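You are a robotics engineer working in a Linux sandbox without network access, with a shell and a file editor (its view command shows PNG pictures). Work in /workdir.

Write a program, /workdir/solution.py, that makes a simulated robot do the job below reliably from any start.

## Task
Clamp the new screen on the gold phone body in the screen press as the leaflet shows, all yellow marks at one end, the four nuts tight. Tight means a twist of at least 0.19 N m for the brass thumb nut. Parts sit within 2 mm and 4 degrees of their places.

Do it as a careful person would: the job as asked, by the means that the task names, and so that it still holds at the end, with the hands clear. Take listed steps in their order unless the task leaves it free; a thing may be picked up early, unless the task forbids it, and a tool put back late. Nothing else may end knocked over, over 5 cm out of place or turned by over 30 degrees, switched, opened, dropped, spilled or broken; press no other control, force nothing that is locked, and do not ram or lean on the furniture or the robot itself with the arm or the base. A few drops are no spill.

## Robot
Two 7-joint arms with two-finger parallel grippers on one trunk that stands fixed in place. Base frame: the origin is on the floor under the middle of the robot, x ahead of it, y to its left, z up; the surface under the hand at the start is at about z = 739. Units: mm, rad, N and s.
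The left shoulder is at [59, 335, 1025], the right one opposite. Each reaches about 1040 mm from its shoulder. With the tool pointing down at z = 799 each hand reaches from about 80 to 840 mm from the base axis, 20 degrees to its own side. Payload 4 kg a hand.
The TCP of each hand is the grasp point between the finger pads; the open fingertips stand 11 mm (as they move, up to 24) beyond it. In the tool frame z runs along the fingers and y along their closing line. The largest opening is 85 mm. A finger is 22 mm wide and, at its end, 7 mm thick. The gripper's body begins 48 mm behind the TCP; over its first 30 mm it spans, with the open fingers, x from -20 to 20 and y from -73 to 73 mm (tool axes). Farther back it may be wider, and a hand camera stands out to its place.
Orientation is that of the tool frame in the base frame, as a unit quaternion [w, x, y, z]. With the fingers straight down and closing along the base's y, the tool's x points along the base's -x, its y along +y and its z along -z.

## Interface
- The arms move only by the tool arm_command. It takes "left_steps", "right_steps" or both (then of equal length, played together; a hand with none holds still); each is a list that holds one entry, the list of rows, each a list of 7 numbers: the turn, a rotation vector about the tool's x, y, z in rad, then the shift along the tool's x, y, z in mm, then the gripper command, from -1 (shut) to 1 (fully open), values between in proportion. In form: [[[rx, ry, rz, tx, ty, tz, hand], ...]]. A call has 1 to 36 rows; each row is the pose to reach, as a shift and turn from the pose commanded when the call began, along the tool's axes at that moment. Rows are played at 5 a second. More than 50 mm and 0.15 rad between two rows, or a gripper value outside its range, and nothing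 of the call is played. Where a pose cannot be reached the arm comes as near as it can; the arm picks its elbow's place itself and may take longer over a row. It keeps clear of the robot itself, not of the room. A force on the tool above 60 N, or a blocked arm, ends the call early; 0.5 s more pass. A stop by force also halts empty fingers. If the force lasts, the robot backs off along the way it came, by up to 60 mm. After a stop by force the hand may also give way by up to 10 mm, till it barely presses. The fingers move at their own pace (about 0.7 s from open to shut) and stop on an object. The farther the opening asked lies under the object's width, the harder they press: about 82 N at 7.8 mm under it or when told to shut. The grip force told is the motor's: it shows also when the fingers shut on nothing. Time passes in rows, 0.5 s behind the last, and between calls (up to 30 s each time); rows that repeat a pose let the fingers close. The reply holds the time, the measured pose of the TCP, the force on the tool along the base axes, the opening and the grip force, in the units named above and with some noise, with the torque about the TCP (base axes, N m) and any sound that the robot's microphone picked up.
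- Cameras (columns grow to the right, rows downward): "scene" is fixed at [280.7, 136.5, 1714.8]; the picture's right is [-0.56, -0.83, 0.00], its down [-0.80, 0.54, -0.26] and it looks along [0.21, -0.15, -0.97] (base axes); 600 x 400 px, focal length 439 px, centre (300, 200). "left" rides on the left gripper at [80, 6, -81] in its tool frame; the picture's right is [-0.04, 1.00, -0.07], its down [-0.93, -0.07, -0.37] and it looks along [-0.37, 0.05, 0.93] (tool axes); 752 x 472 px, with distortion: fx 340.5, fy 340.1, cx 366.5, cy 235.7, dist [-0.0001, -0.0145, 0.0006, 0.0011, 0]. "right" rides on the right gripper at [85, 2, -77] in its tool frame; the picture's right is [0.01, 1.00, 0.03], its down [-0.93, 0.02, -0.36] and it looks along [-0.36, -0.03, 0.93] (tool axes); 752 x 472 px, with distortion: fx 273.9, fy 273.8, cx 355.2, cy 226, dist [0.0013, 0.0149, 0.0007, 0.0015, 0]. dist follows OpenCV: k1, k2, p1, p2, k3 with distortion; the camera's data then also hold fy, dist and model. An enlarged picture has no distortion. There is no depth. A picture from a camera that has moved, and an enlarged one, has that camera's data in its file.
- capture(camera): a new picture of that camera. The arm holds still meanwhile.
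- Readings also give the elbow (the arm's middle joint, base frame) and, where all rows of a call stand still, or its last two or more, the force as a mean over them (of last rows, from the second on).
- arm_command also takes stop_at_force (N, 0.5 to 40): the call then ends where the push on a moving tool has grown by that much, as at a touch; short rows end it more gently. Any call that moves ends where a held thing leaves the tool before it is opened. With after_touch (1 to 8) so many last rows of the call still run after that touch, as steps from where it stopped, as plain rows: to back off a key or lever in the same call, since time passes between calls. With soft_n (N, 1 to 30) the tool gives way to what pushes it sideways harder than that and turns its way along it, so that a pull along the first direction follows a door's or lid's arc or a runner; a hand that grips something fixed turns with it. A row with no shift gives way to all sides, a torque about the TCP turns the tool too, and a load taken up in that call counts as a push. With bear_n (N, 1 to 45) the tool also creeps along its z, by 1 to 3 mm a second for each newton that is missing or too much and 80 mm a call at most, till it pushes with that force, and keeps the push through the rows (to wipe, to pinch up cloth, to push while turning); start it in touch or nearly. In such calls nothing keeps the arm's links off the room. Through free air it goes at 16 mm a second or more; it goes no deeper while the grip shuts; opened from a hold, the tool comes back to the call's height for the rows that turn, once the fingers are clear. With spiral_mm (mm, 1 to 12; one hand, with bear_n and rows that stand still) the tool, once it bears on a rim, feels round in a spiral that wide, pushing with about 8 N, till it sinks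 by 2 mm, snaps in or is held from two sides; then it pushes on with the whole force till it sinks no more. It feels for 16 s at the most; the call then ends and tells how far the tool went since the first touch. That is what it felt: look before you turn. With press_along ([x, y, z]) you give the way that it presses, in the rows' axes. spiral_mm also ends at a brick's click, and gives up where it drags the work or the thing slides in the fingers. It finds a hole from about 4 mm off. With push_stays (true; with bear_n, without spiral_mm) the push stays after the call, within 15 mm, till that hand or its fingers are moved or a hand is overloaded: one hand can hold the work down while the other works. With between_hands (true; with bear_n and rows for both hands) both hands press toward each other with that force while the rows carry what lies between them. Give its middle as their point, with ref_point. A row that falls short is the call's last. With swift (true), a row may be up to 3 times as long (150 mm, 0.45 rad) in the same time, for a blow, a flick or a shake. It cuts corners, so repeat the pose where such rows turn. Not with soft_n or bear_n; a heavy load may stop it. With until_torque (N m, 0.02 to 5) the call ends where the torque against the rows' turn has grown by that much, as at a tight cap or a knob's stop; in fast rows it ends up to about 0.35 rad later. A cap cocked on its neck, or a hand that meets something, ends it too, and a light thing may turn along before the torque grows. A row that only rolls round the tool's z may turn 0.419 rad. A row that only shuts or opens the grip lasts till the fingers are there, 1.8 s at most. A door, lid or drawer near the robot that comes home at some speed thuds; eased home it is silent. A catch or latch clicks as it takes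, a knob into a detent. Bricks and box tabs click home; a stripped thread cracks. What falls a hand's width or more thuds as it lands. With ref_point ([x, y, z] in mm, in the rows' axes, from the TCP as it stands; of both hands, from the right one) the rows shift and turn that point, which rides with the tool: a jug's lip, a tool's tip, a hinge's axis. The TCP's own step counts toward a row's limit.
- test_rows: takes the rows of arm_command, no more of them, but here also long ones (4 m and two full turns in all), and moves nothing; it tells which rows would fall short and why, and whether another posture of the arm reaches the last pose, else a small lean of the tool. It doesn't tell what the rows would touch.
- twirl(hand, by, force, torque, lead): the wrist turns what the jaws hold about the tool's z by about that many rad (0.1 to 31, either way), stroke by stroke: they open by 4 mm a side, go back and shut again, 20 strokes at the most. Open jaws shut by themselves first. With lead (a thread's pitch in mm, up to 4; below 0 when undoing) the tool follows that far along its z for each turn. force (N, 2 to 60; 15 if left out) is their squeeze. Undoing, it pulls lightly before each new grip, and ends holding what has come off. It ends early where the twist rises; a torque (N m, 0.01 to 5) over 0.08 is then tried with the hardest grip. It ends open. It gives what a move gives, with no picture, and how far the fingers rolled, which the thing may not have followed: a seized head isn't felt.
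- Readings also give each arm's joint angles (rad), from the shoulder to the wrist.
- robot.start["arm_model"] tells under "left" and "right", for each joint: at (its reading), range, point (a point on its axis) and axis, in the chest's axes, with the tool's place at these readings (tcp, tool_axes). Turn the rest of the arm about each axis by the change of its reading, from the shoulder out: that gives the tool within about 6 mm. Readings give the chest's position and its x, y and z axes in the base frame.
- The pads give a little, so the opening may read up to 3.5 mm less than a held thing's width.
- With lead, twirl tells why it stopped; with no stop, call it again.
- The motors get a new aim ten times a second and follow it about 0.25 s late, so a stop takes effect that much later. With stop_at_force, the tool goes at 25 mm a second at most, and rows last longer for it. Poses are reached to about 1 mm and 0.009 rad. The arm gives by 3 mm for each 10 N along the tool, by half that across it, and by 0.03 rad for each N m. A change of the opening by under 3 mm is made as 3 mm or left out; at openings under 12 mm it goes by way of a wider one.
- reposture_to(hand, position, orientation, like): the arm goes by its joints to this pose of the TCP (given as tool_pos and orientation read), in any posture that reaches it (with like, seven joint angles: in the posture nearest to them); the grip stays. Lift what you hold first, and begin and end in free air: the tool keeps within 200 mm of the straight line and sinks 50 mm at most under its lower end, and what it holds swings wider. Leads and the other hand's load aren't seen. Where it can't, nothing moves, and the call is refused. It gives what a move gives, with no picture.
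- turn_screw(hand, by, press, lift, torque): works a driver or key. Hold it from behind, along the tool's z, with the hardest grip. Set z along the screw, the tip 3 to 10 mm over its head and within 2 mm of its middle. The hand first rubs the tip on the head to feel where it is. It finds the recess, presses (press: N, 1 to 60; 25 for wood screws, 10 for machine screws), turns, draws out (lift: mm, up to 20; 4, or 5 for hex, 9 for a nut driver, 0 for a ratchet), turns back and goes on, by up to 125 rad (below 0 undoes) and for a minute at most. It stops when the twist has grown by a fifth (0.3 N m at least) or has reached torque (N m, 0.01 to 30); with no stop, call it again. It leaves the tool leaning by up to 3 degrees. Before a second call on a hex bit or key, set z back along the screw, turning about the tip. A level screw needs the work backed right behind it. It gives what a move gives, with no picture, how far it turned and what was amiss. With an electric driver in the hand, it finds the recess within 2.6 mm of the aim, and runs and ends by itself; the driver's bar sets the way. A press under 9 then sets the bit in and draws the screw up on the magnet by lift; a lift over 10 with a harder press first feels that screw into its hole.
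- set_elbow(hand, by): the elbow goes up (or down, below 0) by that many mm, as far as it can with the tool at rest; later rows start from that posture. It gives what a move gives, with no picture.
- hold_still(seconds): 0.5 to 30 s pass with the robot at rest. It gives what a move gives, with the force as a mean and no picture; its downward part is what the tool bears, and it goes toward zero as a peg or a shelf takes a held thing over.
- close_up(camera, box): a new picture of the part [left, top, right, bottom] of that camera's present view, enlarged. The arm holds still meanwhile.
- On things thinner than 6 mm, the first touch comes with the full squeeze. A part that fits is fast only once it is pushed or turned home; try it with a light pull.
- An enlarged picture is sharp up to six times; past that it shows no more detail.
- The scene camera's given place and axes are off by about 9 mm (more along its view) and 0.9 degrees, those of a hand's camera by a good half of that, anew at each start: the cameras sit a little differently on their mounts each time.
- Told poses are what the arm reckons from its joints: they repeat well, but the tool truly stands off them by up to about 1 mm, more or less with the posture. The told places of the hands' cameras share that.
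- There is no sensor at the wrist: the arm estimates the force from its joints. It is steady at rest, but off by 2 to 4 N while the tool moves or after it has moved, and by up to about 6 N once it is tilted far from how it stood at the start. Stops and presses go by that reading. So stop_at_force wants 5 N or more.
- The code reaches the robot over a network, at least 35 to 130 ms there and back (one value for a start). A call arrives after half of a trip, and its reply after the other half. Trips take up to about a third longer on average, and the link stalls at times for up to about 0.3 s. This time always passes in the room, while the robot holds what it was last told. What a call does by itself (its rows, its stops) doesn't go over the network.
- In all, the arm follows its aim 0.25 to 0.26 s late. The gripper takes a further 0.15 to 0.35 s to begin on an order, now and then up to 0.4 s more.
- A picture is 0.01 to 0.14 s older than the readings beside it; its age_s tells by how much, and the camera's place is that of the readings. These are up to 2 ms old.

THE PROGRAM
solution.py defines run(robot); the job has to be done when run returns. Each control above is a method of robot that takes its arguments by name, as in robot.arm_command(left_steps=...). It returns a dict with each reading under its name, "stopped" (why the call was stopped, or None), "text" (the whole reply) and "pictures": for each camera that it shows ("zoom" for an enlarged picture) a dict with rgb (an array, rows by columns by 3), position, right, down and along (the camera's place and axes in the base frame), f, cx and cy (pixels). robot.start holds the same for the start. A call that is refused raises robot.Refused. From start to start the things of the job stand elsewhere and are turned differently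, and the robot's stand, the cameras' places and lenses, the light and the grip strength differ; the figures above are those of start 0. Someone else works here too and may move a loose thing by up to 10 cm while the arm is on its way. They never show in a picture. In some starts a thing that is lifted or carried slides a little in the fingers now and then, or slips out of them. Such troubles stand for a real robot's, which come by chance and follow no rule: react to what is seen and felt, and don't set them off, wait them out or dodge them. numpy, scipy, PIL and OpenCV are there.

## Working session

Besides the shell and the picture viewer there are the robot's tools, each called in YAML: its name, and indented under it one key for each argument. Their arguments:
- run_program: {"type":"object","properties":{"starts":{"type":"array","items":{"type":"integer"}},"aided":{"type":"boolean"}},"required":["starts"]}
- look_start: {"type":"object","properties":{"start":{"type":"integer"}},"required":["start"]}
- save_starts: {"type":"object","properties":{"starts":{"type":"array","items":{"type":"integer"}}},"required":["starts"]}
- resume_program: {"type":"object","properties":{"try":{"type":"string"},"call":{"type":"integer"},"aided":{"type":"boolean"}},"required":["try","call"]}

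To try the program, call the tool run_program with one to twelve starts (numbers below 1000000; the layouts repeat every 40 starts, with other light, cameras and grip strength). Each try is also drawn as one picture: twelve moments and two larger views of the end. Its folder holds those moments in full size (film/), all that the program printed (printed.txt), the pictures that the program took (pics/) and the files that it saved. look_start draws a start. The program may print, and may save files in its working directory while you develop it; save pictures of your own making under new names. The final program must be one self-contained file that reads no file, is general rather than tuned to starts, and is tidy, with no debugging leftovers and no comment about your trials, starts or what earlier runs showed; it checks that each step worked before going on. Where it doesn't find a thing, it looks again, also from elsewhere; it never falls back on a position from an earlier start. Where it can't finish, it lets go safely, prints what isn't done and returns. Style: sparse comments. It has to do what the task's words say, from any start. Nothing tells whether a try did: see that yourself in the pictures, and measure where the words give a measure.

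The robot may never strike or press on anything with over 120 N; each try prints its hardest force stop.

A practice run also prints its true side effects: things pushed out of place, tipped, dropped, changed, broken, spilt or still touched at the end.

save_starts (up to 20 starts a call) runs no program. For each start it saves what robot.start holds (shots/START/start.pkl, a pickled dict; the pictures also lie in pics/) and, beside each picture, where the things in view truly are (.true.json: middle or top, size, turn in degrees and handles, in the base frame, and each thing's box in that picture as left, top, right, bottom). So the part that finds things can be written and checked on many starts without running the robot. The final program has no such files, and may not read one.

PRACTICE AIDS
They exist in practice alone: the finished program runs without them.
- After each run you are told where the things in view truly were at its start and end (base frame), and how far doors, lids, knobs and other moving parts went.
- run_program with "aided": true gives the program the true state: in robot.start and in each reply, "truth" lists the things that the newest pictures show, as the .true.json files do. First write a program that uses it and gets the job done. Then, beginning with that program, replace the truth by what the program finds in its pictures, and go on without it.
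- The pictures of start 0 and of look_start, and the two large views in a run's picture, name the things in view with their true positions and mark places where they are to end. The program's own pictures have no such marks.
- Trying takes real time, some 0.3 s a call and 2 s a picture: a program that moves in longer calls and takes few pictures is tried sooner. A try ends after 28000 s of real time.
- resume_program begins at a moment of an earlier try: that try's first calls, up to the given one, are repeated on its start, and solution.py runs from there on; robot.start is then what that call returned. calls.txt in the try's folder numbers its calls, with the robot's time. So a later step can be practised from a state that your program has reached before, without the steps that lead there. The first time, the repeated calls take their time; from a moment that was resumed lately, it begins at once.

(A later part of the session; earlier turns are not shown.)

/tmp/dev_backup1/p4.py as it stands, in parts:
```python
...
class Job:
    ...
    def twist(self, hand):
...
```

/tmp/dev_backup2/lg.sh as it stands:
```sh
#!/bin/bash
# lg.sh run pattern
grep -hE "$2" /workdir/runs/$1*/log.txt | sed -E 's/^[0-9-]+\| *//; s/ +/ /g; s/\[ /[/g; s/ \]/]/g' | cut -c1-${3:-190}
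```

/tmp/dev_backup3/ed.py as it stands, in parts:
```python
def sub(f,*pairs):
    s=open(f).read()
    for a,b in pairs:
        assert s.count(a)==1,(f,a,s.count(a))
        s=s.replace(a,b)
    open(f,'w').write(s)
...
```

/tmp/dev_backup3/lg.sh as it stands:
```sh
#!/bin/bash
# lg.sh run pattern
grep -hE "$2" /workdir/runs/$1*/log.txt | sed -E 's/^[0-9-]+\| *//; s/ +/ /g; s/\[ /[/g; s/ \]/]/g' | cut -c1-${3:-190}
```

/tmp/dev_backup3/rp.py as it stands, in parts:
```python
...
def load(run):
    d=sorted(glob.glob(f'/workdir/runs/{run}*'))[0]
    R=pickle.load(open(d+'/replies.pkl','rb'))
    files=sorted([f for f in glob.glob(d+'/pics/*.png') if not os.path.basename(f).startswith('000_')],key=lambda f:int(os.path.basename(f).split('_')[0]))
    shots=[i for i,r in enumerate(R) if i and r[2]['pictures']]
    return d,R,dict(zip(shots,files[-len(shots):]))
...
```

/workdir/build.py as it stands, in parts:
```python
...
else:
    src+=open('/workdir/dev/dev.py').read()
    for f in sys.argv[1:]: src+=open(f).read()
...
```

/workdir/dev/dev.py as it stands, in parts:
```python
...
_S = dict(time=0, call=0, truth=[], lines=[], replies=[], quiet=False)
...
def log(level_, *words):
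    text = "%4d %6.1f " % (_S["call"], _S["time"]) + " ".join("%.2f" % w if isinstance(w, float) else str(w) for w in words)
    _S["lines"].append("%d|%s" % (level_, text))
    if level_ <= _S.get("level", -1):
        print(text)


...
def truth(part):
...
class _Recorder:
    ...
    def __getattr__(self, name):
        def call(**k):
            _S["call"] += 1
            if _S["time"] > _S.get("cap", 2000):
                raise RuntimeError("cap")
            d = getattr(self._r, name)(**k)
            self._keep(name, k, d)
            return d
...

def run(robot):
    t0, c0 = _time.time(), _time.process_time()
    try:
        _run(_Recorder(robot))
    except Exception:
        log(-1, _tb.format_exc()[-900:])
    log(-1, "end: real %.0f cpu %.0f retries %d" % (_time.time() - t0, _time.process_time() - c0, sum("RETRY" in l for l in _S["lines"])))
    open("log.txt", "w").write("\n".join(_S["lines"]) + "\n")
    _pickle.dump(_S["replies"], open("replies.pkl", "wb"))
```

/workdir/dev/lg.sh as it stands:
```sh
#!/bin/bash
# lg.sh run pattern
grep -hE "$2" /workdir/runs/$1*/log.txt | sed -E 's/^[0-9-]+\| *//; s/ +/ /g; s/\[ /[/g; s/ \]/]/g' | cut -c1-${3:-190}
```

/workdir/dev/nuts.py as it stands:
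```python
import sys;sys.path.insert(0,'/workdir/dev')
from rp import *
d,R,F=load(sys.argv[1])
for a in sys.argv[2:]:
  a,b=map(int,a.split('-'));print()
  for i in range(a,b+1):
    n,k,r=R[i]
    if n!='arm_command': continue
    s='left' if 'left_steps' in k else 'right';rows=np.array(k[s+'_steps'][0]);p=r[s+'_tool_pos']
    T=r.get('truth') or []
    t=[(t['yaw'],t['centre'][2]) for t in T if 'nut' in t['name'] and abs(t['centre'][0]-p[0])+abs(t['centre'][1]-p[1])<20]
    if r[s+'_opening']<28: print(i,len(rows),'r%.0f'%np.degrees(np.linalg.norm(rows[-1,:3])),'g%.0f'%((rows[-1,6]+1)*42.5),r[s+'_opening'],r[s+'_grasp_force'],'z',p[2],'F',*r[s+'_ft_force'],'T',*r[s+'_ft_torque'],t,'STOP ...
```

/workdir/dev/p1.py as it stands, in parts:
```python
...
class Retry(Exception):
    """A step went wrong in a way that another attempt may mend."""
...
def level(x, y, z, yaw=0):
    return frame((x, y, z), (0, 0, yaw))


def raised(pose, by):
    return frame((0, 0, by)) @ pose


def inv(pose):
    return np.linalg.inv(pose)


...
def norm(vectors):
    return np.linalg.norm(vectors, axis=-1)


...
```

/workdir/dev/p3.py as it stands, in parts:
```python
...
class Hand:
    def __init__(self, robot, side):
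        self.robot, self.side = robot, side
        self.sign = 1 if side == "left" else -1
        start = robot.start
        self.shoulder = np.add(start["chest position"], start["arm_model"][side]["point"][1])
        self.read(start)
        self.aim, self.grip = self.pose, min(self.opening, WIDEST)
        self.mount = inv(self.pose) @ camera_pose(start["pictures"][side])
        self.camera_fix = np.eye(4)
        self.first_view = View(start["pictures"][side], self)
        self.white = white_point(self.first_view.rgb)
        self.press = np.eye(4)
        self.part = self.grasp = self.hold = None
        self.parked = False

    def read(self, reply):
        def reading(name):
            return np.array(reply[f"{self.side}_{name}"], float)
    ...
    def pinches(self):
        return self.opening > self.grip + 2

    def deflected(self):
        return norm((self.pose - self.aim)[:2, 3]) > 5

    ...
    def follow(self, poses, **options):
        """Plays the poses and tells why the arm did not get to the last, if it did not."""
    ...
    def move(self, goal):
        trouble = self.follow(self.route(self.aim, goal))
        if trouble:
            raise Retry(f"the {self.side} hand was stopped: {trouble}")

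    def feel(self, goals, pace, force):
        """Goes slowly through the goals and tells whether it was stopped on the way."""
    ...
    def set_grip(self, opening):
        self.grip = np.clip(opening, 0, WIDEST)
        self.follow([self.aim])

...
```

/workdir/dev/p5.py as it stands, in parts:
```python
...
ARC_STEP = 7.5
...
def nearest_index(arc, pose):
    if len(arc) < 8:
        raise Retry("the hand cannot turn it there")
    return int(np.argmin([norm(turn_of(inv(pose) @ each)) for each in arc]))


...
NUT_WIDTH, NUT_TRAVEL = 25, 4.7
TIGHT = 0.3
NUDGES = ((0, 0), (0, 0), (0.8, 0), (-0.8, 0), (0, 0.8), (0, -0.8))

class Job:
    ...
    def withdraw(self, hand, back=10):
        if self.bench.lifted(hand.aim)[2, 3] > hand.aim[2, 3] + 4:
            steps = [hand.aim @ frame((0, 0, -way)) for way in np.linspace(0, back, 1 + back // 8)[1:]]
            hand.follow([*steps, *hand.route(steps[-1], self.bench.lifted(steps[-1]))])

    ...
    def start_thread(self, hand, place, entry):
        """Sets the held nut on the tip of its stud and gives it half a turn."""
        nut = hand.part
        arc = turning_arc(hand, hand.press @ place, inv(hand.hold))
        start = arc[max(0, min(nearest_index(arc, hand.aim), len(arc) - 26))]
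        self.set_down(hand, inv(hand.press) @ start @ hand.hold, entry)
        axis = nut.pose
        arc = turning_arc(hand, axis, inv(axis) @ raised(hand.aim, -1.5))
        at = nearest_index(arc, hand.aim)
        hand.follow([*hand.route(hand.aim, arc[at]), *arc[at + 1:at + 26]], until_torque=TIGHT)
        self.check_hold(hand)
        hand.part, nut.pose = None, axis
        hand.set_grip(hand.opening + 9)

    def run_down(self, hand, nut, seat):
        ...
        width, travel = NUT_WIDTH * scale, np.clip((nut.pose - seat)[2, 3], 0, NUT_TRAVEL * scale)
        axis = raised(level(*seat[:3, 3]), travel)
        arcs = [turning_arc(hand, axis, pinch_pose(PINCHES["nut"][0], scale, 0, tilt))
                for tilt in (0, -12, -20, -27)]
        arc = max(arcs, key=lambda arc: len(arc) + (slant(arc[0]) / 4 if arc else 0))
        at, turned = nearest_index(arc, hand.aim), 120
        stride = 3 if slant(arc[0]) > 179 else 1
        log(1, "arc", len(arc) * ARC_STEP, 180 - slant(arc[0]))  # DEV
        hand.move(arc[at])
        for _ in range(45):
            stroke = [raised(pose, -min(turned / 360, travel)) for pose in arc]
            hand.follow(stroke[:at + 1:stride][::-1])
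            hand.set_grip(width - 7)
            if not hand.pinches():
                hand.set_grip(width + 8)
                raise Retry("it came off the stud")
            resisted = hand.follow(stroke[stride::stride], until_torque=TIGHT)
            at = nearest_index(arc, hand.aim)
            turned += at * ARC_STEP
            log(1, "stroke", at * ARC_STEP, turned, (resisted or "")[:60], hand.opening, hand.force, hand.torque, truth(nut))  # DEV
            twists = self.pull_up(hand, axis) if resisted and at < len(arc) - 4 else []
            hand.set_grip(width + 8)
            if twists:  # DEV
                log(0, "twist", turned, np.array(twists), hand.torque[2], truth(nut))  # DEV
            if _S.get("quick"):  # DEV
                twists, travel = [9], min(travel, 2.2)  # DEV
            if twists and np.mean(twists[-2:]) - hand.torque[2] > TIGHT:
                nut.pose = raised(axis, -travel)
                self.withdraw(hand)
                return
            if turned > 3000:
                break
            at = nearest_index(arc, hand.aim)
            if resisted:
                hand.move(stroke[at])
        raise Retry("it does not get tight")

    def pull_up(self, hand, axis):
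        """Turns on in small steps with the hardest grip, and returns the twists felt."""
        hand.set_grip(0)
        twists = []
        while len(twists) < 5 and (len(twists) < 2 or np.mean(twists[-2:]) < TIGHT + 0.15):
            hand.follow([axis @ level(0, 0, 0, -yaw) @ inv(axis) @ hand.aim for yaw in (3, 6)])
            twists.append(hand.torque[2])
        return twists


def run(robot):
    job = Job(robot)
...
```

```bash
cd /workdir && ls runs | tail -30; dev/lg.sh 016 'twist|RETRY|end:' 150 | head -90
```

```text
002_start0
003_start0
004_start0
005_start0
006_start0
007_start0
008_start0
009_start0
010_start0
011_start0
012_start0
013_start1
013_start3
014_start1
014_start17
014_start19
014_start2
015_start10
015_start4
016_start17
016_start8
236 499.6 twist 2085.00 [0.26 0.39 0.36 0.38 0.3] 0.06 T[0.6 0.8 4.9] yaw 47.0/32 tilt 0
247 514.3 twist 2115.00 [0.35 0.3 0.19 0.11 -0.02] -0.07 T[0.6 0.8 4.9] yaw 46.0/32 tilt 0
258 529.5 twist 2145.00 [0.32 0.32 0.16 0.07 0.02] -0.03 T[0.6 0.8 4.9] yaw 44.0/32 tilt 0
269 544.5 twist 2175.00 [0.25 0.28 0.13 0.04 0.01] -0.08 T[0.6 0.8 4.9] yaw 43.0/32 tilt 0
280 559.9 twist 2182.50 [0.14 0. -0.12 -0.21 0.23] -0.08 T[0.6 0.8 4.9] yaw 43.0/32 tilt 0
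291 575.5 twist 2220.00 [0.14 0.16 0.15 -0.05 -0.07] -0.16 T[0.6 0.8 4.9] yaw 41.0/32 tilt 0
302 589.5 twist 2220.00 [0.11 0.1 0. -0.04 -0.12] -0.08 T[0.6 0.8 4.9] yaw 41.0/32 tilt 0
313 604.5 twist 2257.50 [0.29 0.17 0.23 0.27 0.12] 0.03 T[0.6 0.8 4.9] yaw 39.0/32 tilt 0
324 620.1 twist 2295.00 [0.26 0.29 0.14 0.15 0.14] 0.04 T[1.6 0.8 4.9] yaw 38.0/32 tilt 0
335 634.4 twist 2295.00 [0.19 0.14 0.05 -0.02 -0.2] -0.14 T[1.6 0.8 4.9] yaw 38.0/32 tilt 0
346 650.5 twist 2332.50 [0.38 0.32 0.22 0.21 0.04] -0.04 T[1.6 0.8 4.9] yaw 36.0/32 tilt 0
357 666.3 twist 2370.00 [0.36 0.24 0.16 0.11 -0.01] -0.02 T[1.6 0.8 4.9] yaw 35.0/32 tilt 0
368 680.7 twist 2370.00 [0.2 0.22 0.25 0.12 -0.03] 0.03 T[1.6 0.8 4.9] yaw 35.0/32 tilt 0
379 694.6 twist 2377.50 [0.31 0.21 0.08 0.03 0.02] 0.05 T[1.6 0.8 4.9] yaw 34.0/32 tilt 0
398 734.4 twist 2677.50 [0.25 0.17 0.13 0.07 0.03] 0.00 T[1.6 0.8 4.9] yaw 32.0/32 tilt 0
409 748.6 twist 2677.50 [0.38 0.36 0.2 0.02 0.08] 0.10 T[1.6 0.8 4.9] yaw 31.0/32 tilt 0
420 763.1 twist 2677.50 [0.35 0.25 0.29 0.05 -0.03] -0.07 T[1.6 0.8 4.9] yaw 30.0/32 tilt 0
431 777.8 twist 2677.50 [0.32 0.31 0.25 0.05 0.01] -0.03 T[1.6 0.8 4.9] yaw 30.0/32 tilt 0
442 793.3 twist 2677.50 [0.4 0.33 0.32 0.11 -0.04] -0.08 T[1.6 0.8 4.9] yaw 29.0/32 tilt 0
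453 806.3 twist 2677.50 [0.35 0.31 0.18 0.2 0.01] 0.00 T[1.6 0.8 4.9] yaw 28.0/32 tilt 0
464 819.6 twist 2677.50 [0.47 0.37 0.33 0.2 0.07] 0.02 T[1.6 0.8 4.9] yaw 27.0/32 tilt 0
475 832.8 twist 2685.00 [0.48 0.29 0.23 0.22 0.11] 0.06 T[1.6 0.8 4.9] yaw 26.0/32 tilt 0
486 846.1 twist 2692.50 [0.27 0.14 0.28 0.05 0.1] 0.03 T[1.6 0.8 4.9] yaw 25.0/32 tilt 0
497 859.1 twist 2700.00 [0.37 0.37 0.29 0.1 0.03] 0.01 T[1.6 0.8 4.9] yaw 25.0/32 tilt 0
508 873.1 twist 2707.50 [0.36 0.28 0.17 0.17 0.] -0.09 T[1.6 0.8 4.9] yaw 24.0/32 tilt 0
519 886.3 twist 2715.00 [0.25 0.21 0.24 0.18 0.15] 0.06 T[1.6 0.8 4.9] yaw 23.0/32 tilt 0
530 901.3 twist 2722.50 [0.37 0.29 0.08 0. -0.05] -0.01 T[1.6 0.8 4.9] yaw 22.0/32 tilt 0
541 914.9 twist 2730.00 [0.32 0.35 0.25 0.17 0.14] 0.08 T[1.6 0.8 4.9] yaw 22.0/32 tilt 0
552 928.6 twist 2737.50 [0.28 0.2 0.15 0.05 0.08] -0.05 T[1.6 0.8 4.9] yaw 21.0/32 tilt 0
563 942.6 twist 2745.00 [0.28 0.33 0.15 0.07 0.06] -0.02 T[1.6 0.8 4.9] yaw 20.0/32 tilt 0
564 944.0 RETRY nut it does not get tight
584 977.3 twist 135.00 [0.27 0.24 0.22 0.05 -0.01] -0.07 T[1.2 0.2 0.5] yaw 20.0/31 tilt 0
595 992.0 twist 150.00 [0.06 0.28 0.17 0.06 -0.03] -0.04 T[1.2 0.2 0.5] yaw 19.0/31 tilt 0
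606 1005.7 twist 165.00 [0.32 0.24 0.21 0.02 0.] -0.05 T[1.2 0.2 0.5] yaw 18.0/31 tilt 0
617 1019.7 twist 180.00 [0.37 0.25 0.17 0.15 0.] -0.06 T[1.2 0.2 0.5] yaw 18.0/31 tilt 0
628 1033.7 twist 195.00 [0.33 0.16 0.13 0.09 0.] -0.06 T[1.2 0.2 0.5] yaw 17.0/31 tilt 0
639 1049.0 twist 210.00 [0.29 0.32 0.16 0.09 -0.07] -0.09 T[1.2 0.2 0.5] yaw 16.0/31 tilt 0
650 1063.4 twist 225.00 [0.39 0.33 0.24 0.08 0.08] 0.05 T[1.2 0.2 0.5] yaw 16.0/31 tilt 0
661 1077.1 twist 240.00 [0.32 0.26 0.21 0.16 0.07] 0.01 T[1.2 0.2 0.5] yaw 15.0/31 tilt 0
672 1090.6 twist 255.00 [0.4 0.34 0.13 0. 0.03] 0.01 T[1.2 0.2 0.5] yaw 15.0/31 tilt 0
683 1106.6 twist 270.00 [0.18 0.31 0.25 0.26 0.08] -0.07 T[1.2 0.2 0.5] yaw 14.0/31 tilt 0
694 1120.8 twist 292.50 [0.24 0.3 0.18 0.04 -0.09] -0.12 T[1.2 0.2 0.5] yaw 14.0/31 tilt 0
705 1135.0 twist 307.50 [0.29 0.27 0.26 0.1 -0.03] -0.11 T[1.2 0.2 0.5] yaw 13.0/31 tilt 0
716 1149.1 twist 330.00 [0.26 0.26 0.2 0.05 -0.07] -0.10 T[1.2 0.2 0.5] yaw 13.0/31 tilt 0
727 1163.3 twist 352.50 [0.32 0.23 0.19 0.02 -0.01] -0.06 T[1.2 0.2 0.5] yaw 12.0/31 tilt 0
738 1177.5 twist 375.00 [0.36 0.21 0.14 0.09 0.04] 0.01 T[1.2 1.2 0.5] yaw 12.0/31 tilt 0
749 1191.8 twist 397.50 [0.35 0.16 0.13 0.15 0.02] -0.03 T[1.2 1.2 0.5] yaw 11.0/31 tilt 0
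760 1206.4 twist 420.00 [0.28 0.3 0.26 0.16 0.13] 0.05 T[1.2 1.2 0.5] yaw 11.0/31 tilt 0
771 1221.0 twist 442.50 [0.33 0.25 0.14 0.02 -0.04] -0.11 T[1.2 1.2 0.5] yaw 10.0/31 tilt 0
782 1235.1 twist 465.00 [0.26 0.32 0.18 0.08 0.] -0.05 T[1.2 1.2 0.5] yaw 10.0/31 tilt 0
793 1249.4 twist 487.50 [0.23 0.25 0.12 0.05 0.01] -0.03 T[1.2 1.2 0.5] yaw 9.0/31 tilt 0
804 1263.6 twist 510.00 [0.32 0.18 0.15 0.08 0.] -0.04 T[1.2 1.2 0.5] yaw 9.0/31 tilt 0
815 1278.0 twist 532.50 [0.34 0.27 0.22 0.13 0.11] 0.03 T[1.2 1.2 0.5] yaw 9.0/31 tilt 0
826 1292.9 twist 555.00 [0.39 0.37 0.28 0.15 0.04] -0.05 T[1.2 1.2 0.5] yaw 8.0/31 tilt 0
837 1308.0 twist 577.50 [0.42 0.24 0.21 0.16 0.07] 0.01 T[1.2 1.2 0.5] yaw 8.0/31 tilt 0
848 1322.3 twist 600.00 [0.28 0.29 0.16 0.03 0.02] 0.06 T[1.2 1.2 0.5] yaw 8.0/31 tilt 0
859 1336.9 twist 622.50 [0.35 0.37 0.18 0.16 0.01] -0.02 T[1.2 1.2 0.5] yaw 7.0/31 tilt 0
870 1351.2 twist 645.00 [0.35 0.22 0.22 0.15 0.19] 0.11 T[1.2 1.2 0.5] yaw 7.0/31 tilt 0
881 1366.1 twist 675.00 [0.39 0.35 0.25 0.16 -0.06] -0.01 T[1.2 1.2 0.5] yaw 7.0/31 tilt 0
892 1381.5 twist 697.50 [0.32 0.26 0.24 0.08 0.03] -0.07 T[1.2 1.2 0.5] yaw 6.0/31 tilt 0
903 1396.6 twist 720.00 [0.17 0.06 0.24 0.02 0.] -0.02 T[1.2 1.2 0.5] yaw 6.0/31 tilt 0
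914 1411.6 twist 742.50 [0.39 0.26 0.34 0.24 0.08] 0.07 T[1.2 1.2 0.5] yaw 6.0/31 tilt 0
925 1426.6 twist 765.00 [0.5 0.34 0.3 0.16 0.04] -0.03 T[1.2 1.2 0.5] yaw 5.0/31 tilt 0
936 1441.7 twist 795.00 [0.29 0.34 0.23 0.2 0.13] 0.11 T[1.2 1.2 0.5] yaw 5.0/31 tilt 0
947 1456.8 twist 825.00 [0.25 0.26 0.24 0.15 -0.06] 0.02 T[1.2 1.2 0.5] yaw 5.0/31 tilt 0
958 1471.8 twist 855.00 [0.41 0.44 0.33 0.33 0.12] 0.04 T[1.2 1.2 0.5] yaw 4.0/31 tilt 0
969 1486.1 twist 885.00 [0.31 0.36 0.24 0.12 0.] -0.06 T[1.2 1.2 0.5] yaw 4.0/31 tilt 0
980 1501.6 twist 915.00 [0.33 0.28 0.16 0.2 0.1] 0.08 T[1.2 1.2 0.5] yaw 4.0/31 tilt 0
991 1516.6 twist 945.00 [0.32 0.37 0.29 0.21 0.12] 0.04 T[1.2 1.2 0.5] yaw 3.0/31 tilt 0
1002 1531.6 twist 975.00 [0.33 0.35 0.16 0.09 0.] 0.03 T[1.2 1.2 0.5] yaw 3.0/31 tilt 0
1013 1546.9 twist 1005.00 [0.35 0.37 0.22 0.23 0.09] 0.05 T[1.2 1.2 0.5] yaw 3.0/31 tilt 0
1024 1561.9 twist 1035.00 [0.3 0.24 0.18 0.02 -0.04] -0.04 T[1.2 1.2 0.5] yaw 3.0/31 tilt 0
1035 1577.4 twist 1065.00 [0.32 0.15 0.06 0.09 -0.09] -0.09 T[1.2 1.2 0.5] yaw 2.0/31 tilt 0
1046 1592.4 twist 1095.00 [0.31 0.38 0.31 0.28 0.1] -0.02 T[1.2 1.2 0.5] yaw 2.0/31 tilt 0
1057 1607.8 twist 1125.00 [0.45 0.33 0.33 0.2 0.06] 0.05 T[1.2 1.2 0.5] yaw 2.0/31 tilt 0
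1068 1623.5 twist 1155.00 [0.24 0.23 0.06 0.13 -0.02] -0.01 T[1.2 1.2 0.5] yaw 2.0/31 tilt 0
1069 1624.9 RETRY nut it does not get tight
1089 1658.6 twist 150.00 [0.28 0.34 0.27 0.19 0.08] 0.03 T[0.6 0.2 0.3] yaw 1.0/30 tilt 0
1100 1674.8 twist 202.50 [0.05 -0.13 -0.21 0.37 0.37] -0.03 T[0.6 0.2 0.3] yaw 1.0/30 tilt 0
1151 1811.8 twist 2017.50 [0.28 0.2 0.14 0.08 0.07] -0.12 T[0.5 0.6 5.] yaw 4.0/0 tilt 0
1162 1826.9 twist 2040.00 [0.19 0.14 0.11 -0.05 -0.13] -0.10 T[0.5 0.6 5.] yaw 3.0/0 tilt 0
1173 1843.0 twist 2160.00 [0.14 0.03 0.03 -0.08 -0.07] -0.04 T[0.5 0.6 5.] yaw 2.0/0 tilt 0
1184 1858.0 twist 2182.50 [0.23 0.25 0.15 0.05 -0.07] -0.10 T[0.5 0.6 5.] yaw 1.0/0 tilt 0
1195 1875.1 twist 2205.00 [0. 0.07 0.15 0.07 -0.04] -0.12 T[1.5 0.6 5.] yaw -1.0/0 tilt 0
1206 1891.2 twist 2325.00 [0.29 0.26 0.2 0.15 -0.01] -0.06 T[1.5 0.6 5.] yaw -3.0/0 tilt 0
1217 1906.4 twist 2355.00 [0.03 0.08 0.01 0.02 -0.04] -0.08 T[1.5 0.6 5.] yaw -4.0/0 tilt 0
1228 1919.3 twist 2385.00 [0.34 0.25 0.14 0. -0.11] -0.18 T[1.5 0.6 5.] yaw -5.0/0 tilt 0
1239 1932.8 twist 2415.00 [0.21 0.16 0.11 -0.01 -0.07] -0.13 T[1.5 0.6 5.] yaw -6.0/0 tilt 0
1250 1946.4 twist 2445.00 [0.3 0.17 0.13 -0.01 -0.1] -0.10 T[1.5 0.6 5.] yaw -7.0/0 tilt 0
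1261 1962.2 twist 2565.00 [0.22 0.23 0.18 0.06 -0.06] -0.14 T[1.5 0.6 5.] yaw -8.0/0 tilt 0
```

```bash
cd /workdir && grep -l twirl runs/*/calls.txt; grep -h -i -A3 twirl runs/*/printed.txt | cut -c1-300 | head -30; dev/lg.sh 016_start8 'twist|RETRY|end:|stroke|arc' 150 | head -90
```

```text
runs/005_start0/calls.txt
runs/006_start0/calls.txt
twirl 114.4 [604.8  64.2 826.6] [ 0.3  0.1 -1.2] F [ 2.1  0.2 -1.3] T [-0.27  0.38 -0.48] open 37.6 0.1 ['fingers rolled: 12.008', 'strokes: 6']
[{'name': 'brass thumb nut', 'centre': [605.0, 64.0, 806.0], 'size': [26.0, 26.0, 14.0], 'yaw': -125.0, 'tilt': 0, 'foot_top_z': [799.0, 813.0]}]
dict_keys(['stopped', 'text', 'time', 'left_tool_pos', 'left_orientation', 'left_ft_force', 'left_mean force', 'left_ft_torque', 'left_opening', 'left_grasp_force', 'left_joint angles', 'left_elbow', 'right_tool_pos', 'right_orientation', 'right_ft_force', 'right_mean force', 'right_ft_torque', 'rig
twirl 164.8 [604.6  63.9 825.1] [ 0.1 -0.2 -2.7] F [ 2.2 -0.2 -1.5] T [-0.08  0.35 -0.3 ] open 35.7 0.0 ['fingers rolled: 12.008', 'strokes: 5']
[{'name': 'brass thumb nut', 'centre': [605.0, 64.0, 804.0], 'size': [26.0, 26.0, 14.0], 'yaw': -92.0, 'tilt': 0, 'foot_top_z': [797.0, 811.0]}]
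twirl 217.0 [604.9  63.6 824. ] [ 0.4 -0.5 -3.8] F [ 1.   0.7 -1.3] T [-0.34  0.21 -0.22] open 36.1 0.0 ['fingers rolled: 8.029', 'strokes: 5', 'stopped: the twist at the wrist rose to the torque asked for']
[{'name': 'brass thumb nut', 'centre': [605.0, 64.0, 802.0], 'size': [26.0, 26.0, 14.0], 'yaw': 165.0, 'tilt': 0, 'foot_top_z': [795.0, 809.0]}]
twirl 229.7 [604.7  63.4 824.3] [ 0.2 -0.7 -3.5] F [0.8 2.6 0. ] T [-0.52  0.03 -0.13] open 37.6 0.0 ['fingers rolled: 0.192', 'strokes: 2', 'stopped: the twist at the wrist rose to the torque asked for']
[{'name': 'brass thumb nut', 'centre': [605.0, 64.0, 802.0], 'size': [26.0, 26.0, 14.0], 'yaw': 160.0, 'tilt': 0, 'foot_top_z': [795.0, 809.0]}]
twirl 241.6 [604.6  63.4 824.5] [ 0.1 -0.7 -3.3] F [1.7 2.1 0.4] T [-0.52  0.14 -0.15] open 35.7 0.1 ['fingers rolled: 0.017', 'strokes: 2', 'stopped: the twist at the wrist rose to the torque asked for']
[{'name': 'brass thumb nut', 'centre': [605.0, 64.0, 802.0], 'size': [26.0, 26.0, 14.0], 'yaw': 158.0, 'tilt': 0, 'foot_top_z': [795.0, 809.0]}]
twirl 253.7 [604.5  63.3 824.8] [ 0.  -0.8 -3. ] F [ 1.8  0.7 -0.5] T [-0.33  0.22 -0.18] open 35.7 0.0 ['fingers rolled: 0.0', 'strokes: 2', 'stopped: the twist at the wrist rose to the torque asked for']
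[{'name': 'brass thumb nut', 'centre': [605.0, 64.0, 802.0], 'size': [26.0, 26.0, 14.0], 'yaw': 157.0, 'tilt': 0, 'foot_top_z': [795.0, 809.0]}]
182 337.0 RETRY nut the fingers did not get hold
202 376.6 arc 322.50 0.00
206 388.8 stroke 315.00 435.00 24.1 [-2.6 0. -0.5] [0.06 -0.39 0.12] T[-0.5 0. 1.7] yaw -59.0/14 tilt 0
210 404.0 stroke 315.00 750.00 24.1 [-2.7 -0.5 1.4] [-0.01 -0.33 0.15] T[-0.5 0. 1.7] yaw -15.0/14 tilt 0
214 419.8 stroke 315.00 1065.00 24.1 [1.7 -1.2 1.8] [0.22 0.09 0.02] T[-0.5 0. 2.7] yaw 30.0/14 tilt 0
218 437.6 stroke 315.00 1380.00 23.8 [-1.9 -4.8 0.9] [0.34 -0.15 0.06] T[-0.5 0. 3.7] yaw 74.0/14 tilt 0
222 453.7 stroke 315.00 1695.00 23.8 [0.9 0.5 0.4] [-0.07 0.09 0.04] T[-0.5 0. 4.7] yaw 118.0/14 tilt 0
226 470.2 stroke 210.00 1905.00 stopped in row 10 (right hand): the torque grew by the amoun 23.8 [-1.5 -0.7 0.8] [-0.03 -0.24 0.03] T[-0.5 0. 4.7] ya
232 477.0 twist 1905.00 [0.25 0.36 0.4 0.56] 0.04 T[0.5 1. 4.7] yaw -113.0/14 tilt 0
248 510.8 arc 322.50 0.00
252 525.1 stroke 315.00 435.00 24.8 [0.7 2.2 -0.6] [0.07 -0.09 -0.01] T[-0.1 -0.2 1.4] yaw -45.0/-2 tilt 0
256 539.7 stroke 315.00 750.00 24.8 [2.4 0.7 -0.2] [0.23 -0.09 0.17] T[-0.1 -0.2 2.4] yaw 0.0/-2 tilt 0
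260 554.1 stroke 315.00 1065.00 24.8 [0.9 -1.1 0.8] [0.22 -0.14 0.12] T[-0.1 -0.2 3.4] yaw 45.0/-2 tilt 0
264 569.0 stroke 315.00 1380.00 24.8 [1.1 0. 1.1] [-0.07 0.04 -0.04] T[-0.1 -0.2 3.4] yaw 90.0/-2 tilt 0
268 584.3 stroke 315.00 1695.00 24.8 [-0.2 -0.2 -0.8] [0.13 -0.2 0.14] T[-0.1 -0.2 4.4] yaw 135.0/-2 tilt 0
272 595.4 stroke 82.50 1777.50 stopped in row 5 (right hand): the torque grew by the amount 24.8 [-5.7 -0.8 4.2] [-0.08 -1.02 -0.08] T[-0.1 -0.2 4.4] 
276 601.2 twist 1777.50 [0.54 0.55] 0.03 T[1.9 -1.2 4.4] yaw 44.0/-2 tilt 0
292 631.3 arc 135.00 20.00
296 642.5 stroke 90.00 210.00 stopped in row 13 (left hand): the torque grew by the amount 24.1 [-1.2 1.3 0.5] [-0.03 -0.35 0.04] T[1.3 0. 0.4] yaw -6
303 650.4 twist 210.00 [0.15 0.09 0.16 0.01 0.21] 0.23 T[1.3 0. 0.4] yaw -98.0/-94 tilt 0
307 661.4 stroke 127.50 337.50 24.8 [-4.6 -1. 2.6] [0.38 -0.78 0.11] T[1.3 0. 1.4] yaw 134.0/-94 tilt 0
311 674.1 stroke 112.50 450.00 stopped in row 16 (left hand): the torque grew by the amount 24.4 [-0.5 1.2 0.1] [-0.18 -0.11 0.17] T[1.3 0. 1.4] yaw 1
316 686.2 stroke 127.50 577.50 23.1 [-0.2 0.4 -0.7] [-0.25 -0.39 0.06] T[1.3 0. 1.4] yaw -110.0/-94 tilt 0
320 697.6 stroke 127.50 705.00 24.1 [-3.8 4.9 1.5] [-0.29 -0.62 0.] T[1.3 0. 2.4] yaw 121.0/-94 tilt 0
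324 710.6 stroke 127.50 832.50 stopped in row 17 (left hand): the torque grew by the amount 24.4 [-1.6 0.3 0.1] [-0.06 -0.3 0.29] T[1.3 0. 2.4] yaw -7
329 723.8 stroke 127.50 960.00 24.8 [0.2 -0.4 2.1] [0.06 -0.28 0.12] T[1.3 0. 2.4] yaw -135.0/-94 tilt 0
333 734.8 stroke 127.50 1087.50 24.4 [0. -0.6 0.6] [0.18 -0.18 0.16] T[1.3 0. 3.4] yaw 98.0/-94 tilt 0
337 746.4 stroke 127.50 1215.00 23.8 [-2.9 1.9 0.8] [-0.09 -0.34 0.17] T[1.3 0. 3.4] yaw -29.0/-94 tilt 0
341 757.2 stroke 127.50 1342.50 22.8 [-0.1 -0.9 -0.3] [0.03 -0.37 0.05] T[1.3 0. 3.4] yaw -157.0/-94 tilt 0
345 768.7 stroke 127.50 1470.00 24.1 [-4.1 1.9 0.8] [0.03 -0.67 0.02] T[1.3 0. 4.4] yaw 75.0/-94 tilt 0
349 779.8 stroke 127.50 1597.50 24.4 [1.8 1. -1.3] [-0.33 -0.26 0.1] T[1.3 0. 4.4] yaw -53.0/-94 tilt 0
353 790.9 stroke 127.50 1725.00 24.8 [-0.7 0.7 0.3] [0.16 -0.56 0.09] T[1.3 0. 4.4] yaw 180.0/-94 tilt 0
357 802.0 stroke 90.00 1815.00 stopped in row 13 (left hand): the torque grew by the amount 24.4 [2.1 1.8 0.2] [-0.45 -0.07 0.25] T[1.3 0. 4.4] yaw 93
363 808.8 twist 1815.00 [0.56 -0.03 0.36 0.65] -0.01 T[1.3 1. 4.4] yaw 72.0/-94 tilt 0
379 841.2 arc 322.50 0.00
383 854.2 stroke 127.50 247.50 stopped in row 7 (left hand): the torque grew by the amount 24.1 [0.8 0.4 0.3] [-0.04 0.1 0.04] T[1.2 0.4 0.8] yaw -147
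390 862.1 twist 247.50 [0.11 0.03 0.14 0.24 0.22] 0.08 T[1.2 0.4 1.8] yaw -177.0/-94 tilt 0
394 875.3 stroke 315.00 562.50 24.4 [-0.9 1.1 0.2] [-0.17 -0.21 -0.13] T[1.2 0.4 1.8] yaw -132.0/-94 tilt 0
398 890.3 stroke 315.00 877.50 24.4 [-2.9 1.7 0.5] [-0.45 -0.4 0.07] T[1.2 0.4 2.8] yaw -87.0/-94 tilt 0
402 905.0 stroke 315.00 1192.50 24.4 [2. -0.9 0.2] [-0.18 -0.27 0.06] T[1.2 0.4 3.8] yaw -42.0/-94 tilt 0
406 920.6 stroke 315.00 1507.50 24.4 [-2. 1.1 0.4] [-0.4 -0.3 0.22] T[1.2 0.4 4.8] yaw 2.0/-94 tilt 0
410 935.2 stroke 240.00 1747.50 stopped in row 12 (left hand): the torque grew by the amount 24.4 [1.7 -1.2 0.5] [0.01 -0.02 -0.22] T[1.2 0.4 4.8] yaw
414 939.9 twist 1747.50 [0.47 0.53] 0.14 T[1.2 0.4 4.8] yaw 115.0/-94 tilt 0
417 948.0 end: real 1900 cpu 31 retries 1
```

```bash
cd /workdir && python dev/nuts.py 016_start17 214-304 1135-1175 | cut -c1-130
```

```text
216 1 r0 g17 24.3 33.9 z 824.5 F 1.2 -0.4 -0.8 T -0.1 0.03 -0.05 [(150.0, 803.0)] 
217 20 r150 g17 24.0 33.6 z 824.1 F 0.9 0.8 -2.4 T -0.3 -0.3 -0.14 [(4.0, 803.0)] 
220 1 r0 g17 24.3 34.5 z 824.3 F 1.1 1.1 -1.4 T -0.21 -0.01 0.0 [(4.0, 803.0)] 
221 20 r150 g17 24.3 34.0 z 823.7 F 0.1 0.3 -3.3 T -0.12 -0.11 -0.16 [(-147.0, 803.0)] 
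224 1 r0 g17 22.7 26.9 z 824.7 F 3.6 1.8 -3.4 T -0.1 0.1 -0.12 [(-150.0, 803.0)] 
225 20 r150 g17 22.7 27.1 z 824.2 F 2.7 0.0 -2.0 T 0.08 -0.08 -0.03 [(61.0, 802.0)] 
228 1 r0 g17 24.3 34.4 z 824.4 F 0.5 1.5 -2.8 T -0.21 -0.1 -0.1 [(61.0, 802.0)] 
229 20 r150 g17 22.7 30.4 z 824.1 F -0.8 1.9 -2.8 T -0.21 -0.23 -0.26 [(57.0, 802.0)] STOP
230 1 r0 g0 22.7 29.7 z 824.1 F -1.6 0.8 -1.8 T -0.22 -0.11 -0.12 [(58.0, 802.0)] 
231 2 r6 g0 22.7 30.4 z 824.0 F 1.4 -0.2 -1.7 T 0.04 0.09 0.26 [(54.0, 802.0)] 
232 2 r6 g0 23.2 30.2 z 824.0 F 1.4 1.0 -1.6 T -0.26 -0.08 0.39 [(49.0, 802.0)] 
233 2 r6 g0 23.7 32.2 z 824.0 F 1.9 -1.2 -1.7 T 0.14 -0.01 0.36 [(48.0, 802.0)] 
234 2 r6 g0 24.3 33.9 z 823.9 F 0.6 1.3 -2.2 T -0.13 -0.14 0.38 [(48.0, 802.0)] 
235 2 r6 g0 24.3 34.7 z 823.8 F 1.7 -0.8 -3.4 T 0.13 0.13 0.3 [(47.0, 802.0)] 
239 1 r0 g17 24.3 34.0 z 824.6 F 0.9 0.0 -2.4 T -0.05 0.06 -0.02 [(47.0, 802.0)] 
240 20 r150 g17 22.7 30.0 z 824.4 F 1.2 -0.3 -2.4 T -0.02 -0.16 0.07 [(47.0, 802.0)] STOP
241 1 r0 g0 22.7 30.0 z 824.4 F 0.7 -0.7 -2.2 T -0.01 -0.09 0.08 [(47.0, 802.0)] 
242 2 r6 g0 23.7 31.6 z 824.4 F 1.3 0.5 -1.9 T -0.19 -0.19 0.35 [(47.0, 802.0)] 
243 2 r6 g0 24.0 33.5 z 824.3 F 2.7 1.5 -2.7 T -0.15 -0.06 0.3 [(46.0, 802.0)] 
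244 2 r6 g0 24.3 34.8 z 824.2 F 0.5 0.3 -2.8 T -0.03 -0.07 0.19 [(46.0, 802.0)] 
245 2 r6 g0 24.3 34.5 z 824.2 F -0.6 -0.2 -1.8 T 0.04 -0.22 0.11 [(46.0, 802.0)] 
246 2 r6 g0 24.3 33.8 z 824.0 F 1.3 0.8 -1.4 T -0.02 -0.04 -0.02 [(46.0, 802.0)] 
250 1 r0 g17 24.3 33.9 z 825.1 F 0.3 1.7 -1.6 T -0.29 -0.09 0.02 [(46.0, 802.0)] 
251 20 r150 g17 22.7 29.8 z 824.2 F 2.2 -0.3 -1.5 T -0.11 0.1 -0.07 [(45.0, 802.0)] STOP
252 1 r0 g0 22.7 29.6 z 824.2 F 1.9 -1.0 -1.4 T -0.12 0.16 0.0 [(45.0, 802.0)] 
253 2 r6 g0 23.7 31.6 z 824.1 F 2.3 0.4 -1.6 T -0.26 -0.06 0.32 [(45.0, 802.0)] 
254 2 r6 g0 24.0 33.1 z 824.1 F 2.7 1.5 -1.4 T -0.27 0.04 0.32 [(45.0, 802.0)] 
255 2 r6 g0 24.3 34.5 z 824.0 F -0.6 1.7 -3.5 T -0.23 -0.31 0.16 [(44.0, 802.0)] 
256 2 r6 g0 24.3 34.3 z 824.1 F -1.6 1.0 -2.7 T -0.24 -0.48 0.07 [(44.0, 802.0)] 
257 2 r6 g0 24.3 34.5 z 824.1 F -1.5 0.3 -2.0 T -0.14 -0.38 0.02 [(44.0, 802.0)] 
261 1 r0 g17 24.3 34.6 z 824.2 F 1.5 1.1 -1.7 T -0.29 -0.04 -0.1 [(44.0, 802.0)] 
262 20 r150 g17 22.7 30.2 z 824.4 F 0.5 -1.3 -0.8 T 0.12 0.05 -0.12 [(44.0, 802.0)] STOP
263 1 r0 g0 22.7 29.9 z 824.4 F 0.8 -1.1 -1.0 T 0.08 0.08 -0.08 [(44.0, 802.0)] 
264 2 r6 g0 23.7 31.5 z 824.3 F 1.6 1.4 -1.8 T -0.06 -0.24 0.25 [(44.0, 802.0)] 
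265 2 r6 g0 24.0 33.2 z 824.3 F 2.7 0.2 -2.3 T 0.03 0.19 0.28 [(43.0, 802.0)] 
266 2 r6 g0 24.3 34.6 z 824.3 F 2.1 0.1 -1.9 T 0.06 0.02 0.13 [(43.0, 802.0)] 
267 2 r6 g0 24.3 34.7 z 824.1 F 0.4 0.6 -2.6 T -0.02 -0.07 0.04 [(43.0, 802.0)] 
268 2 r6 g0 24.3 34.8 z 824.0 F -0.9 1.1 -1.8 T -0.17 -0.24 0.01 [(43.0, 802.0)] 
272 1 r0 g17 24.0 33.8 z 824.6 F -0.3 3.0 -1.0 T -0.57 0.08 -0.05 [(43.0, 802.0)] 
273 20 r150 g17 24.3 34.4 z 824.4 F -0.5 0.3 -2.8 T -0.18 -0.03 -0.16 [(43.0, 802.0)] STOP
274 1 r0 g0 24.3 34.7 z 824.4 F -0.6 -0.8 -2.8 T -0.25 -0.22 -0.08 [(43.0, 802.0)] 
275 2 r6 g0 24.3 34.6 z 824.4 F 0.7 -0.7 -3.1 T -0.14 -0.25 0.14 [(43.0, 802.0)] 
276 2 r6 g0 24.3 34.8 z 824.3 F 3.9 2.8 -3.4 T -0.13 0.09 0.0 [(43.0, 802.0)] 
277 2 r6 g0 24.0 33.1 z 824.3 F 2.7 0.3 -3.0 T -0.11 -0.08 -0.12 [(43.0, 802.0)] 
278 2 r6 g0 23.2 31.3 z 824.3 F 3.9 -0.4 -2.1 T -0.13 0.14 -0.21 [(43.0, 802.0)] 
279 2 r6 g0 22.7 30.3 z 824.2 F 4.0 0.2 -1.3 T -0.15 -0.23 0.23 [(43.0, 802.0)] 
283 1 r0 g17 24.0 33.9 z 824.4 F 2.8 1.9 -2.7 T -0.11 -0.13 -0.03 [(43.0, 802.0)] 
284 20 r150 g17 22.7 30.7 z 824.0 F 1.7 0.6 -2.5 T -0.35 0.05 -0.06 [(42.0, 802.0)] STOP
285 1 r0 g0 22.7 30.4 z 824.0 F 0.6 0.0 -2.2 T -0.49 0.0 0.04 [(42.0, 802.0)] 
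286 2 r6 g0 23.7 32.2 z 823.7 F 2.4 3.1 -2.6 T -0.26 -0.1 0.14 [(42.0, 802.0)] 
287 2 r6 g0 24.0 33.9 z 823.8 F 3.6 3.5 -2.5 T -0.37 0.05 0.16 [(41.0, 802.0)] 
288 2 r6 g0 24.3 34.6 z 823.6 F 0.8 1.5 -1.6 T -0.31 0.14 0.15 [(41.0, 802.0)] 
289 2 r6 g0 24.3 34.3 z 823.7 F 0.3 2.2 -2.8 T -0.31 -0.06 -0.05 [(41.0, 802.0)] 
290 2 r6 g0 24.3 34.2 z 823.6 F -0.4 1.4 -1.4 T -0.03 -0.14 -0.07 [(41.0, 802.0)] 
294 1 r0 g17 24.0 33.9 z 824.5 F 0.5 1.1 -2.8 T -0.2 -0.15 -0.03 [(41.0, 802.0)] 
295 20 r150 g17 24.0 34.8 z 824.6 F 0.4 2.0 -3.2 T -0.14 -0.04 -0.06 [(41.0, 802.0)] STOP
296 1 r0 g0 24.0 34.4 z 824.6 F 0.8 2.8 -3.3 T -0.16 -0.05 -0.07 [(41.0, 802.0)] 
297 2 r6 g0 24.3 34.3 z 824.5 F 0.3 1.8 -2.3 T -0.06 -0.14 0.11 [(41.0, 802.0)] 
298 2 r6 g0 24.3 34.8 z 824.5 F -1.5 1.1 -2.7 T -0.23 -0.07 0.1 [(41.0, 802.0)] 
299 2 r6 g0 24.3 35.0 z 824.2 F 0.5 3.0 -1.9 T -0.49 0.08 0.0 [(41.0, 802.0)] 
300 2 r6 g0 23.7 33.0 z 824.3 F 2.2 1.7 -2.5 T -0.24 0.18 -0.04 [(41.0, 802.0)] 
301 2 r6 g0 23.2 30.8 z 824.3 F 0.3 1.2 -0.3 T -0.23 0.03 -0.12 [(41.0, 802.0)] 

1135 1 r0 g17 24.3 34.3 z 823.5 F -0.9 -1.5 -3.0 T 0.12 -0.19 -0.08 [(0.0, 804.0)] 
1136 13 r293 g17 24.3 34.2 z 822.3 F -1.6 -0.8 -5.8 T -0.1 -0.39 -0.1 [(68.0, 803.0)] 
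1139 1 r0 g17 22.7 26.8 z 822.4 F -1.3 -0.9 -0.7 T 0.15 -0.41 -0.15 [(68.0, 803.0)] 
1140 13 r292 g17 22.7 27.5 z 821.5 F -2.0 1.2 -3.0 T -0.08 -0.39 -0.06 [(135.0, 802.0)] 
1143 1 r0 g17 24.3 34.7 z 822.5 F -1.5 -0.1 -2.8 T 0.0 -0.25 -0.17 [(135.0, 802.0)] 
1144 13 r293 g17 22.7 29.1 z 822.2 F -0.1 0.3 -2.9 T -0.15 -0.08 -0.42 [(11.0, 802.0)] STOP
1145 1 r0 g0 22.7 28.8 z 822.2 F -0.3 0.1 -3.0 T -0.28 0.01 -0.28 [(11.0, 802.0)] 
1146 2 r6 g0 23.2 29.5 z 822.2 F 0.7 0.1 -2.3 T -0.13 -0.04 0.28 [(9.0, 802.0)] 
1147 2 r6 g0 23.7 30.4 z 822.2 F 0.3 -0.1 -3.0 T 0.0 -0.15 0.2 [(5.0, 802.0)] 
1148 2 r6 g0 24.0 32.6 z 822.2 F -1.6 2.3 -2.7 T -0.39 -0.36 0.14 [(5.0, 802.0)] 
1149 2 r6 g0 24.3 33.7 z 822.2 F 0.5 -1.5 -2.9 T 0.07 -0.25 0.08 [(5.0, 802.0)] 
1150 2 r6 g0 24.3 34.6 z 822.2 F -0.1 -1.3 -1.1 T 0.15 -0.21 0.07 [(4.0, 802.0)] 
1154 1 r0 g17 24.3 33.7 z 822.9 F -1.7 0.8 -2.0 T -0.28 -0.22 -0.18 [(4.0, 802.0)] 
1155 13 r292 g17 23.7 31.4 z 822.7 F -2.3 -0.2 -3.4 T 0.15 -0.37 -0.13 [(4.0, 802.0)] STOP
1156 1 r0 g0 23.7 31.6 z 822.7 F -2.9 -0.9 -2.3 T 0.14 -0.33 -0.13 [(4.0, 802.0)] 
1157 2 r6 g0 24.0 33.0 z 822.6 F -3.2 0.1 -2.4 T 0.03 -0.52 0.19 [(4.0, 802.0)] 
1158 2 r6 g0 24.3 34.0 z 822.6 F -1.5 0.1 -1.6 T 0.04 -0.3 0.14 [(4.0, 802.0)] 
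1159 2 r6 g0 24.3 34.4 z 822.6 F 0.1 1.1 -1.5 T -0.08 -0.14 0.11 [(3.0, 802.0)] 
1160 2 r6 g0 24.3 34.1 z 822.5 F -0.3 0.6 -3.3 T -0.17 -0.19 -0.05 [(3.0, 802.0)] 
1161 2 r6 g0 24.0 31.9 z 822.5 F -1.1 -0.3 -2.7 T 0.01 -0.35 -0.13 [(3.0, 802.0)] 
1165 1 r0 g17 24.3 34.1 z 822.6 F -0.8 0.2 -2.1 T -0.18 -0.18 0.0 [(3.0, 802.0)] 
1166 13 r293 g17 23.7 30.5 z 820.4 F -1.8 1.7 -4.2 T -0.21 -0.44 -0.09 [(3.0, 802.0)] STOP
1167 1 r0 g0 23.7 30.6 z 820.4 F -1.4 2.3 -4.2 T -0.18 -0.39 -0.07 [(3.0, 802.0)] 
1168 2 r6 g0 24.0 32.1 z 820.5 F -0.4 1.2 -1.4 T -0.17 -0.09 0.14 [(2.0, 802.0)] 
1169 2 r6 g0 24.3 33.2 z 820.4 F 2.8 1.2 -3.4 T 0.04 0.11 0.03 [(2.0, 802.0)] 
1170 2 r6 g0 24.3 33.6 z 820.4 F -0.6 2.7 -4.7 T -0.37 -0.22 0.03 [(2.0, 802.0)] 
1171 2 r6 g0 24.3 32.5 z 820.4 F 0.0 2.0 -2.0 T 0.02 -0.22 -0.08 [(2.0, 802.0)] 
1172 2 r6 g0 23.7 31.0 z 820.4 F 1.5 1.0 -2.2 T 0.09 -0.09 -0.07 [(2.0, 802.0)] 
```

```bash
cd /workdir && cp -r dev /tmp/dev_backup4 && cat dev/ed.py && python - <<'E'
import sys; sys.path.insert(0,'dev')
from ed import *
sub('dev/p3.py',
("""        self.parked = False

    def read""","""        self.parked = False
        self.idle_twists = []

    def read"""),
("""    def deflected(self):""",
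'''    def twist(self):
        """The torque about the vertical, less what the arm reads after moves through free air."""
        return self.torque[2] - np.median(self.idle_twists)

    def deflected(self):'''),
("""            raise Retry(f"the {self.side} hand was stopped: {trouble}")
""","""            raise Retry(f"the {self.side} hand was stopped: {trouble}")
        self.idle_twists.append(self.torque[2])
"""))
s=open('dev/p5.py').read()
a=s.index("        hand.move(arc[at])\n        for _ in range(45):")
b=s.index("def run(robot):")
s=s[:a]+'''        hand.move(arc[at])
        for _ in range(36):
            stroke = [raised(pose, -min(turned / 360, travel)) for pose in arc]
            hand.follow(stroke[:at + 1:stride][::-1])
            hand.set_grip(width - 7)
            if not hand.pinches():
                hand.set_grip(width + 8)
                raise Retry("it came off the stud")
            overdue = turned / 360 > travel + 1
            resisted = hand.follow(stroke[stride::stride], until_torque=TIGHT if overdue else SNUG)
            at = nearest_index(arc, hand.aim)
            turned += at * ARC_STEP
            log(1, "stroke", at * ARC_STEP, turned, (resisted or "")[:60], hand.opening, hand.force, hand.torque, truth(nut))  # DEV
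            tight = resisted and self.pull_up(hand, axis, len(arc) - at)
            hand.set_grip(width + 8)
            if resisted:  # DEV
                log(0, "tight?", tight, turned, truth(nut))  # DEV
            if _S.get("quick"):  # DEV
                tight, travel = True, min(travel, 2.2)  # DEV
            if tight:
                nut.pose = raised(axis, -travel)
                self.withdraw(hand)
                return
            if turned / 360 > travel + 3.5:
                break
            at = nearest_index(arc, hand.aim)
            if resisted:
                hand.move(stroke[at])
        raise Retry("it does not get tight")

    def pull_up(self, hand, axis, steps):
        """Turns on in small steps with the hardest grip, and tells whether the nut is tight.

        The twist reading is noisy, so it must either be ample, or be backed up by
        the fingers being forced apart as they ride over the corners of the nut.
        """
        if steps < 5:
            return False
        hand.set_grip(0)
        twists, openings = [0], [hand.opening]
        for step in range(min(steps, 11)):
            hand.follow([axis @ level(0, 0, 0, -yaw) @ inv(axis) @ hand.aim for yaw in (3, 6)])
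            twists.append(hand.twist())
            openings.append(hand.opening)
            peak = np.convolve(twists, (0.5, 0.5), "valid").max()
            log(1, "twist", np.array(twists), np.array(openings), "%.2f base %.2f" % (peak, np.median(hand.idle_twists)))  # DEV
            if peak > AMPLE or (peak > TIGHT and hand.opening > min(openings) + 0.8):
                return True
            if step > 2 and peak < 0.7 * TIGHT and np.ptp(openings) < 0.5:
                break
        return False


'''+s[b:]
s=s.replace("TIGHT = 0.3\n","TIGHT, SNUG, AMPLE = 0.19, 0.3, 0.42\n").replace("*arc[at + 1:at + 26]], until_torque=TIGHT)","*arc[at + 1:at + 26]], until_torque=SNUG)")
open('dev/p5.py','w').write(s)
sub('dev/dev.py',('_S.get("cap", 2000)','_S.get("cap", 1700)'))
E
python - <<'E'
import sys;sys.path.insert(0,'/workdir/dev')
from rp import *
import glob
for run in ['013_start1','013_start3','014_start1','014_start19','014_start2','015_start10','015_start4','016_start17','016_start8']:
    d,R,F=load(run)
    for s in ('left','right'):
        free=[];nut=[]
        for n,k,r in R:
            if n=='arm_command' and s+'_steps' in k and len(k)==1 and len(k[s+'_steps'][0])>3:
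                rows=np.array(k[s+'_steps'][0])
                (nut if np.linalg.norm(rows[-1,3:6])<12 and np.linalg.norm(rows[-1,:3])>1 and 29<r[s+'_opening']<38 else free).append(r[s+'_ft_torque'][2])
        print(run,s,len(free),'%.2f %.2f | halves %.2f %.2f'%(np.median(free),np.std(free),np.median(free[:len(free)//2]),np.median(free[len(free)//2:])),len(nut),'%.2f %.2f'%(np.median(nut),np.std(nut)) if nut else '')
E
```

```text
def sub(f,*pairs):
    s=open(f).read()
    for a,b in pairs:
        assert s.count(a)==1,(f,a,s.count(a))
        s=s.replace(a,b)
    open(f,'w').write(s)
def between(f,a,b,new):
    s=open(f).read();i=s.index(a);j=s.index(b,i) if b else len(s)
    open(f,'w').write(s[:i]+new+s[j:])
013_start1 left 1 -0.12 0.00 | halves nan -0.12 0 
013_start1 right 11 0.12 0.10 | halves 0.11 0.17 0 
013_start3 left 43 -0.16 0.08 | halves -0.17 -0.16 2 -0.10 0.07
013_start3 right 41 0.04 0.13 | halves 0.07 0.03 2 0.07 0.04
014_start1 left 51 -0.04 0.09 | halves -0.02 -0.07 1 -0.12 0.00
014_start1 right 39 0.04 0.10 | halves 0.08 0.01 2 0.12 0.10
014_start19 left 56 -0.02 0.08 | halves -0.02 -0.03 2 0.06 0.00
014_start19 right 49 0.00 0.09 | halves 0.01 -0.02 2 -0.04 0.10
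014_start2 left 44 0.01 0.09 | halves 0.04 0.01 0 
014_start2 right 61 0.05 0.12 | halves 0.05 0.05 0 
015_start10 left 393 0.11 0.12 | halves 0.03 0.17 13 0.16 0.08
015_start10 right 603 -0.09 0.12 | halves -0.08 -0.10 7 -0.05 0.08
015_start4 left 245 -0.03 0.09 | halves -0.05 -0.02 6 0.00 0.07
015_start4 right 612 -0.06 0.09 | halves -0.06 -0.06 14 -0.06 0.05
016_start17 left 28 0.03 0.09 | halves 0.02 0.03 0 
016_start17 right 190 -0.04 0.07 | halves -0.05 -0.04 51 -0.05 0.07
016_start8 left 66 0.03 0.10 | halves 0.02 0.04 6 0.09 0.08
016_start8 right 43 0.03 0.09 | halves 0.04 0.02 12 0.10 0.08
numpy/_core/fromnumeric.py:3860: RuntimeWarning: Mean of empty slice.
  return _methods._mean(a, axis=axis, dtype=dtype,
numpy/_core/_methods.py:144: RuntimeWarning: invalid value encountered in scalar divide
  ret = ret.dtype.type(ret / rcount)
```

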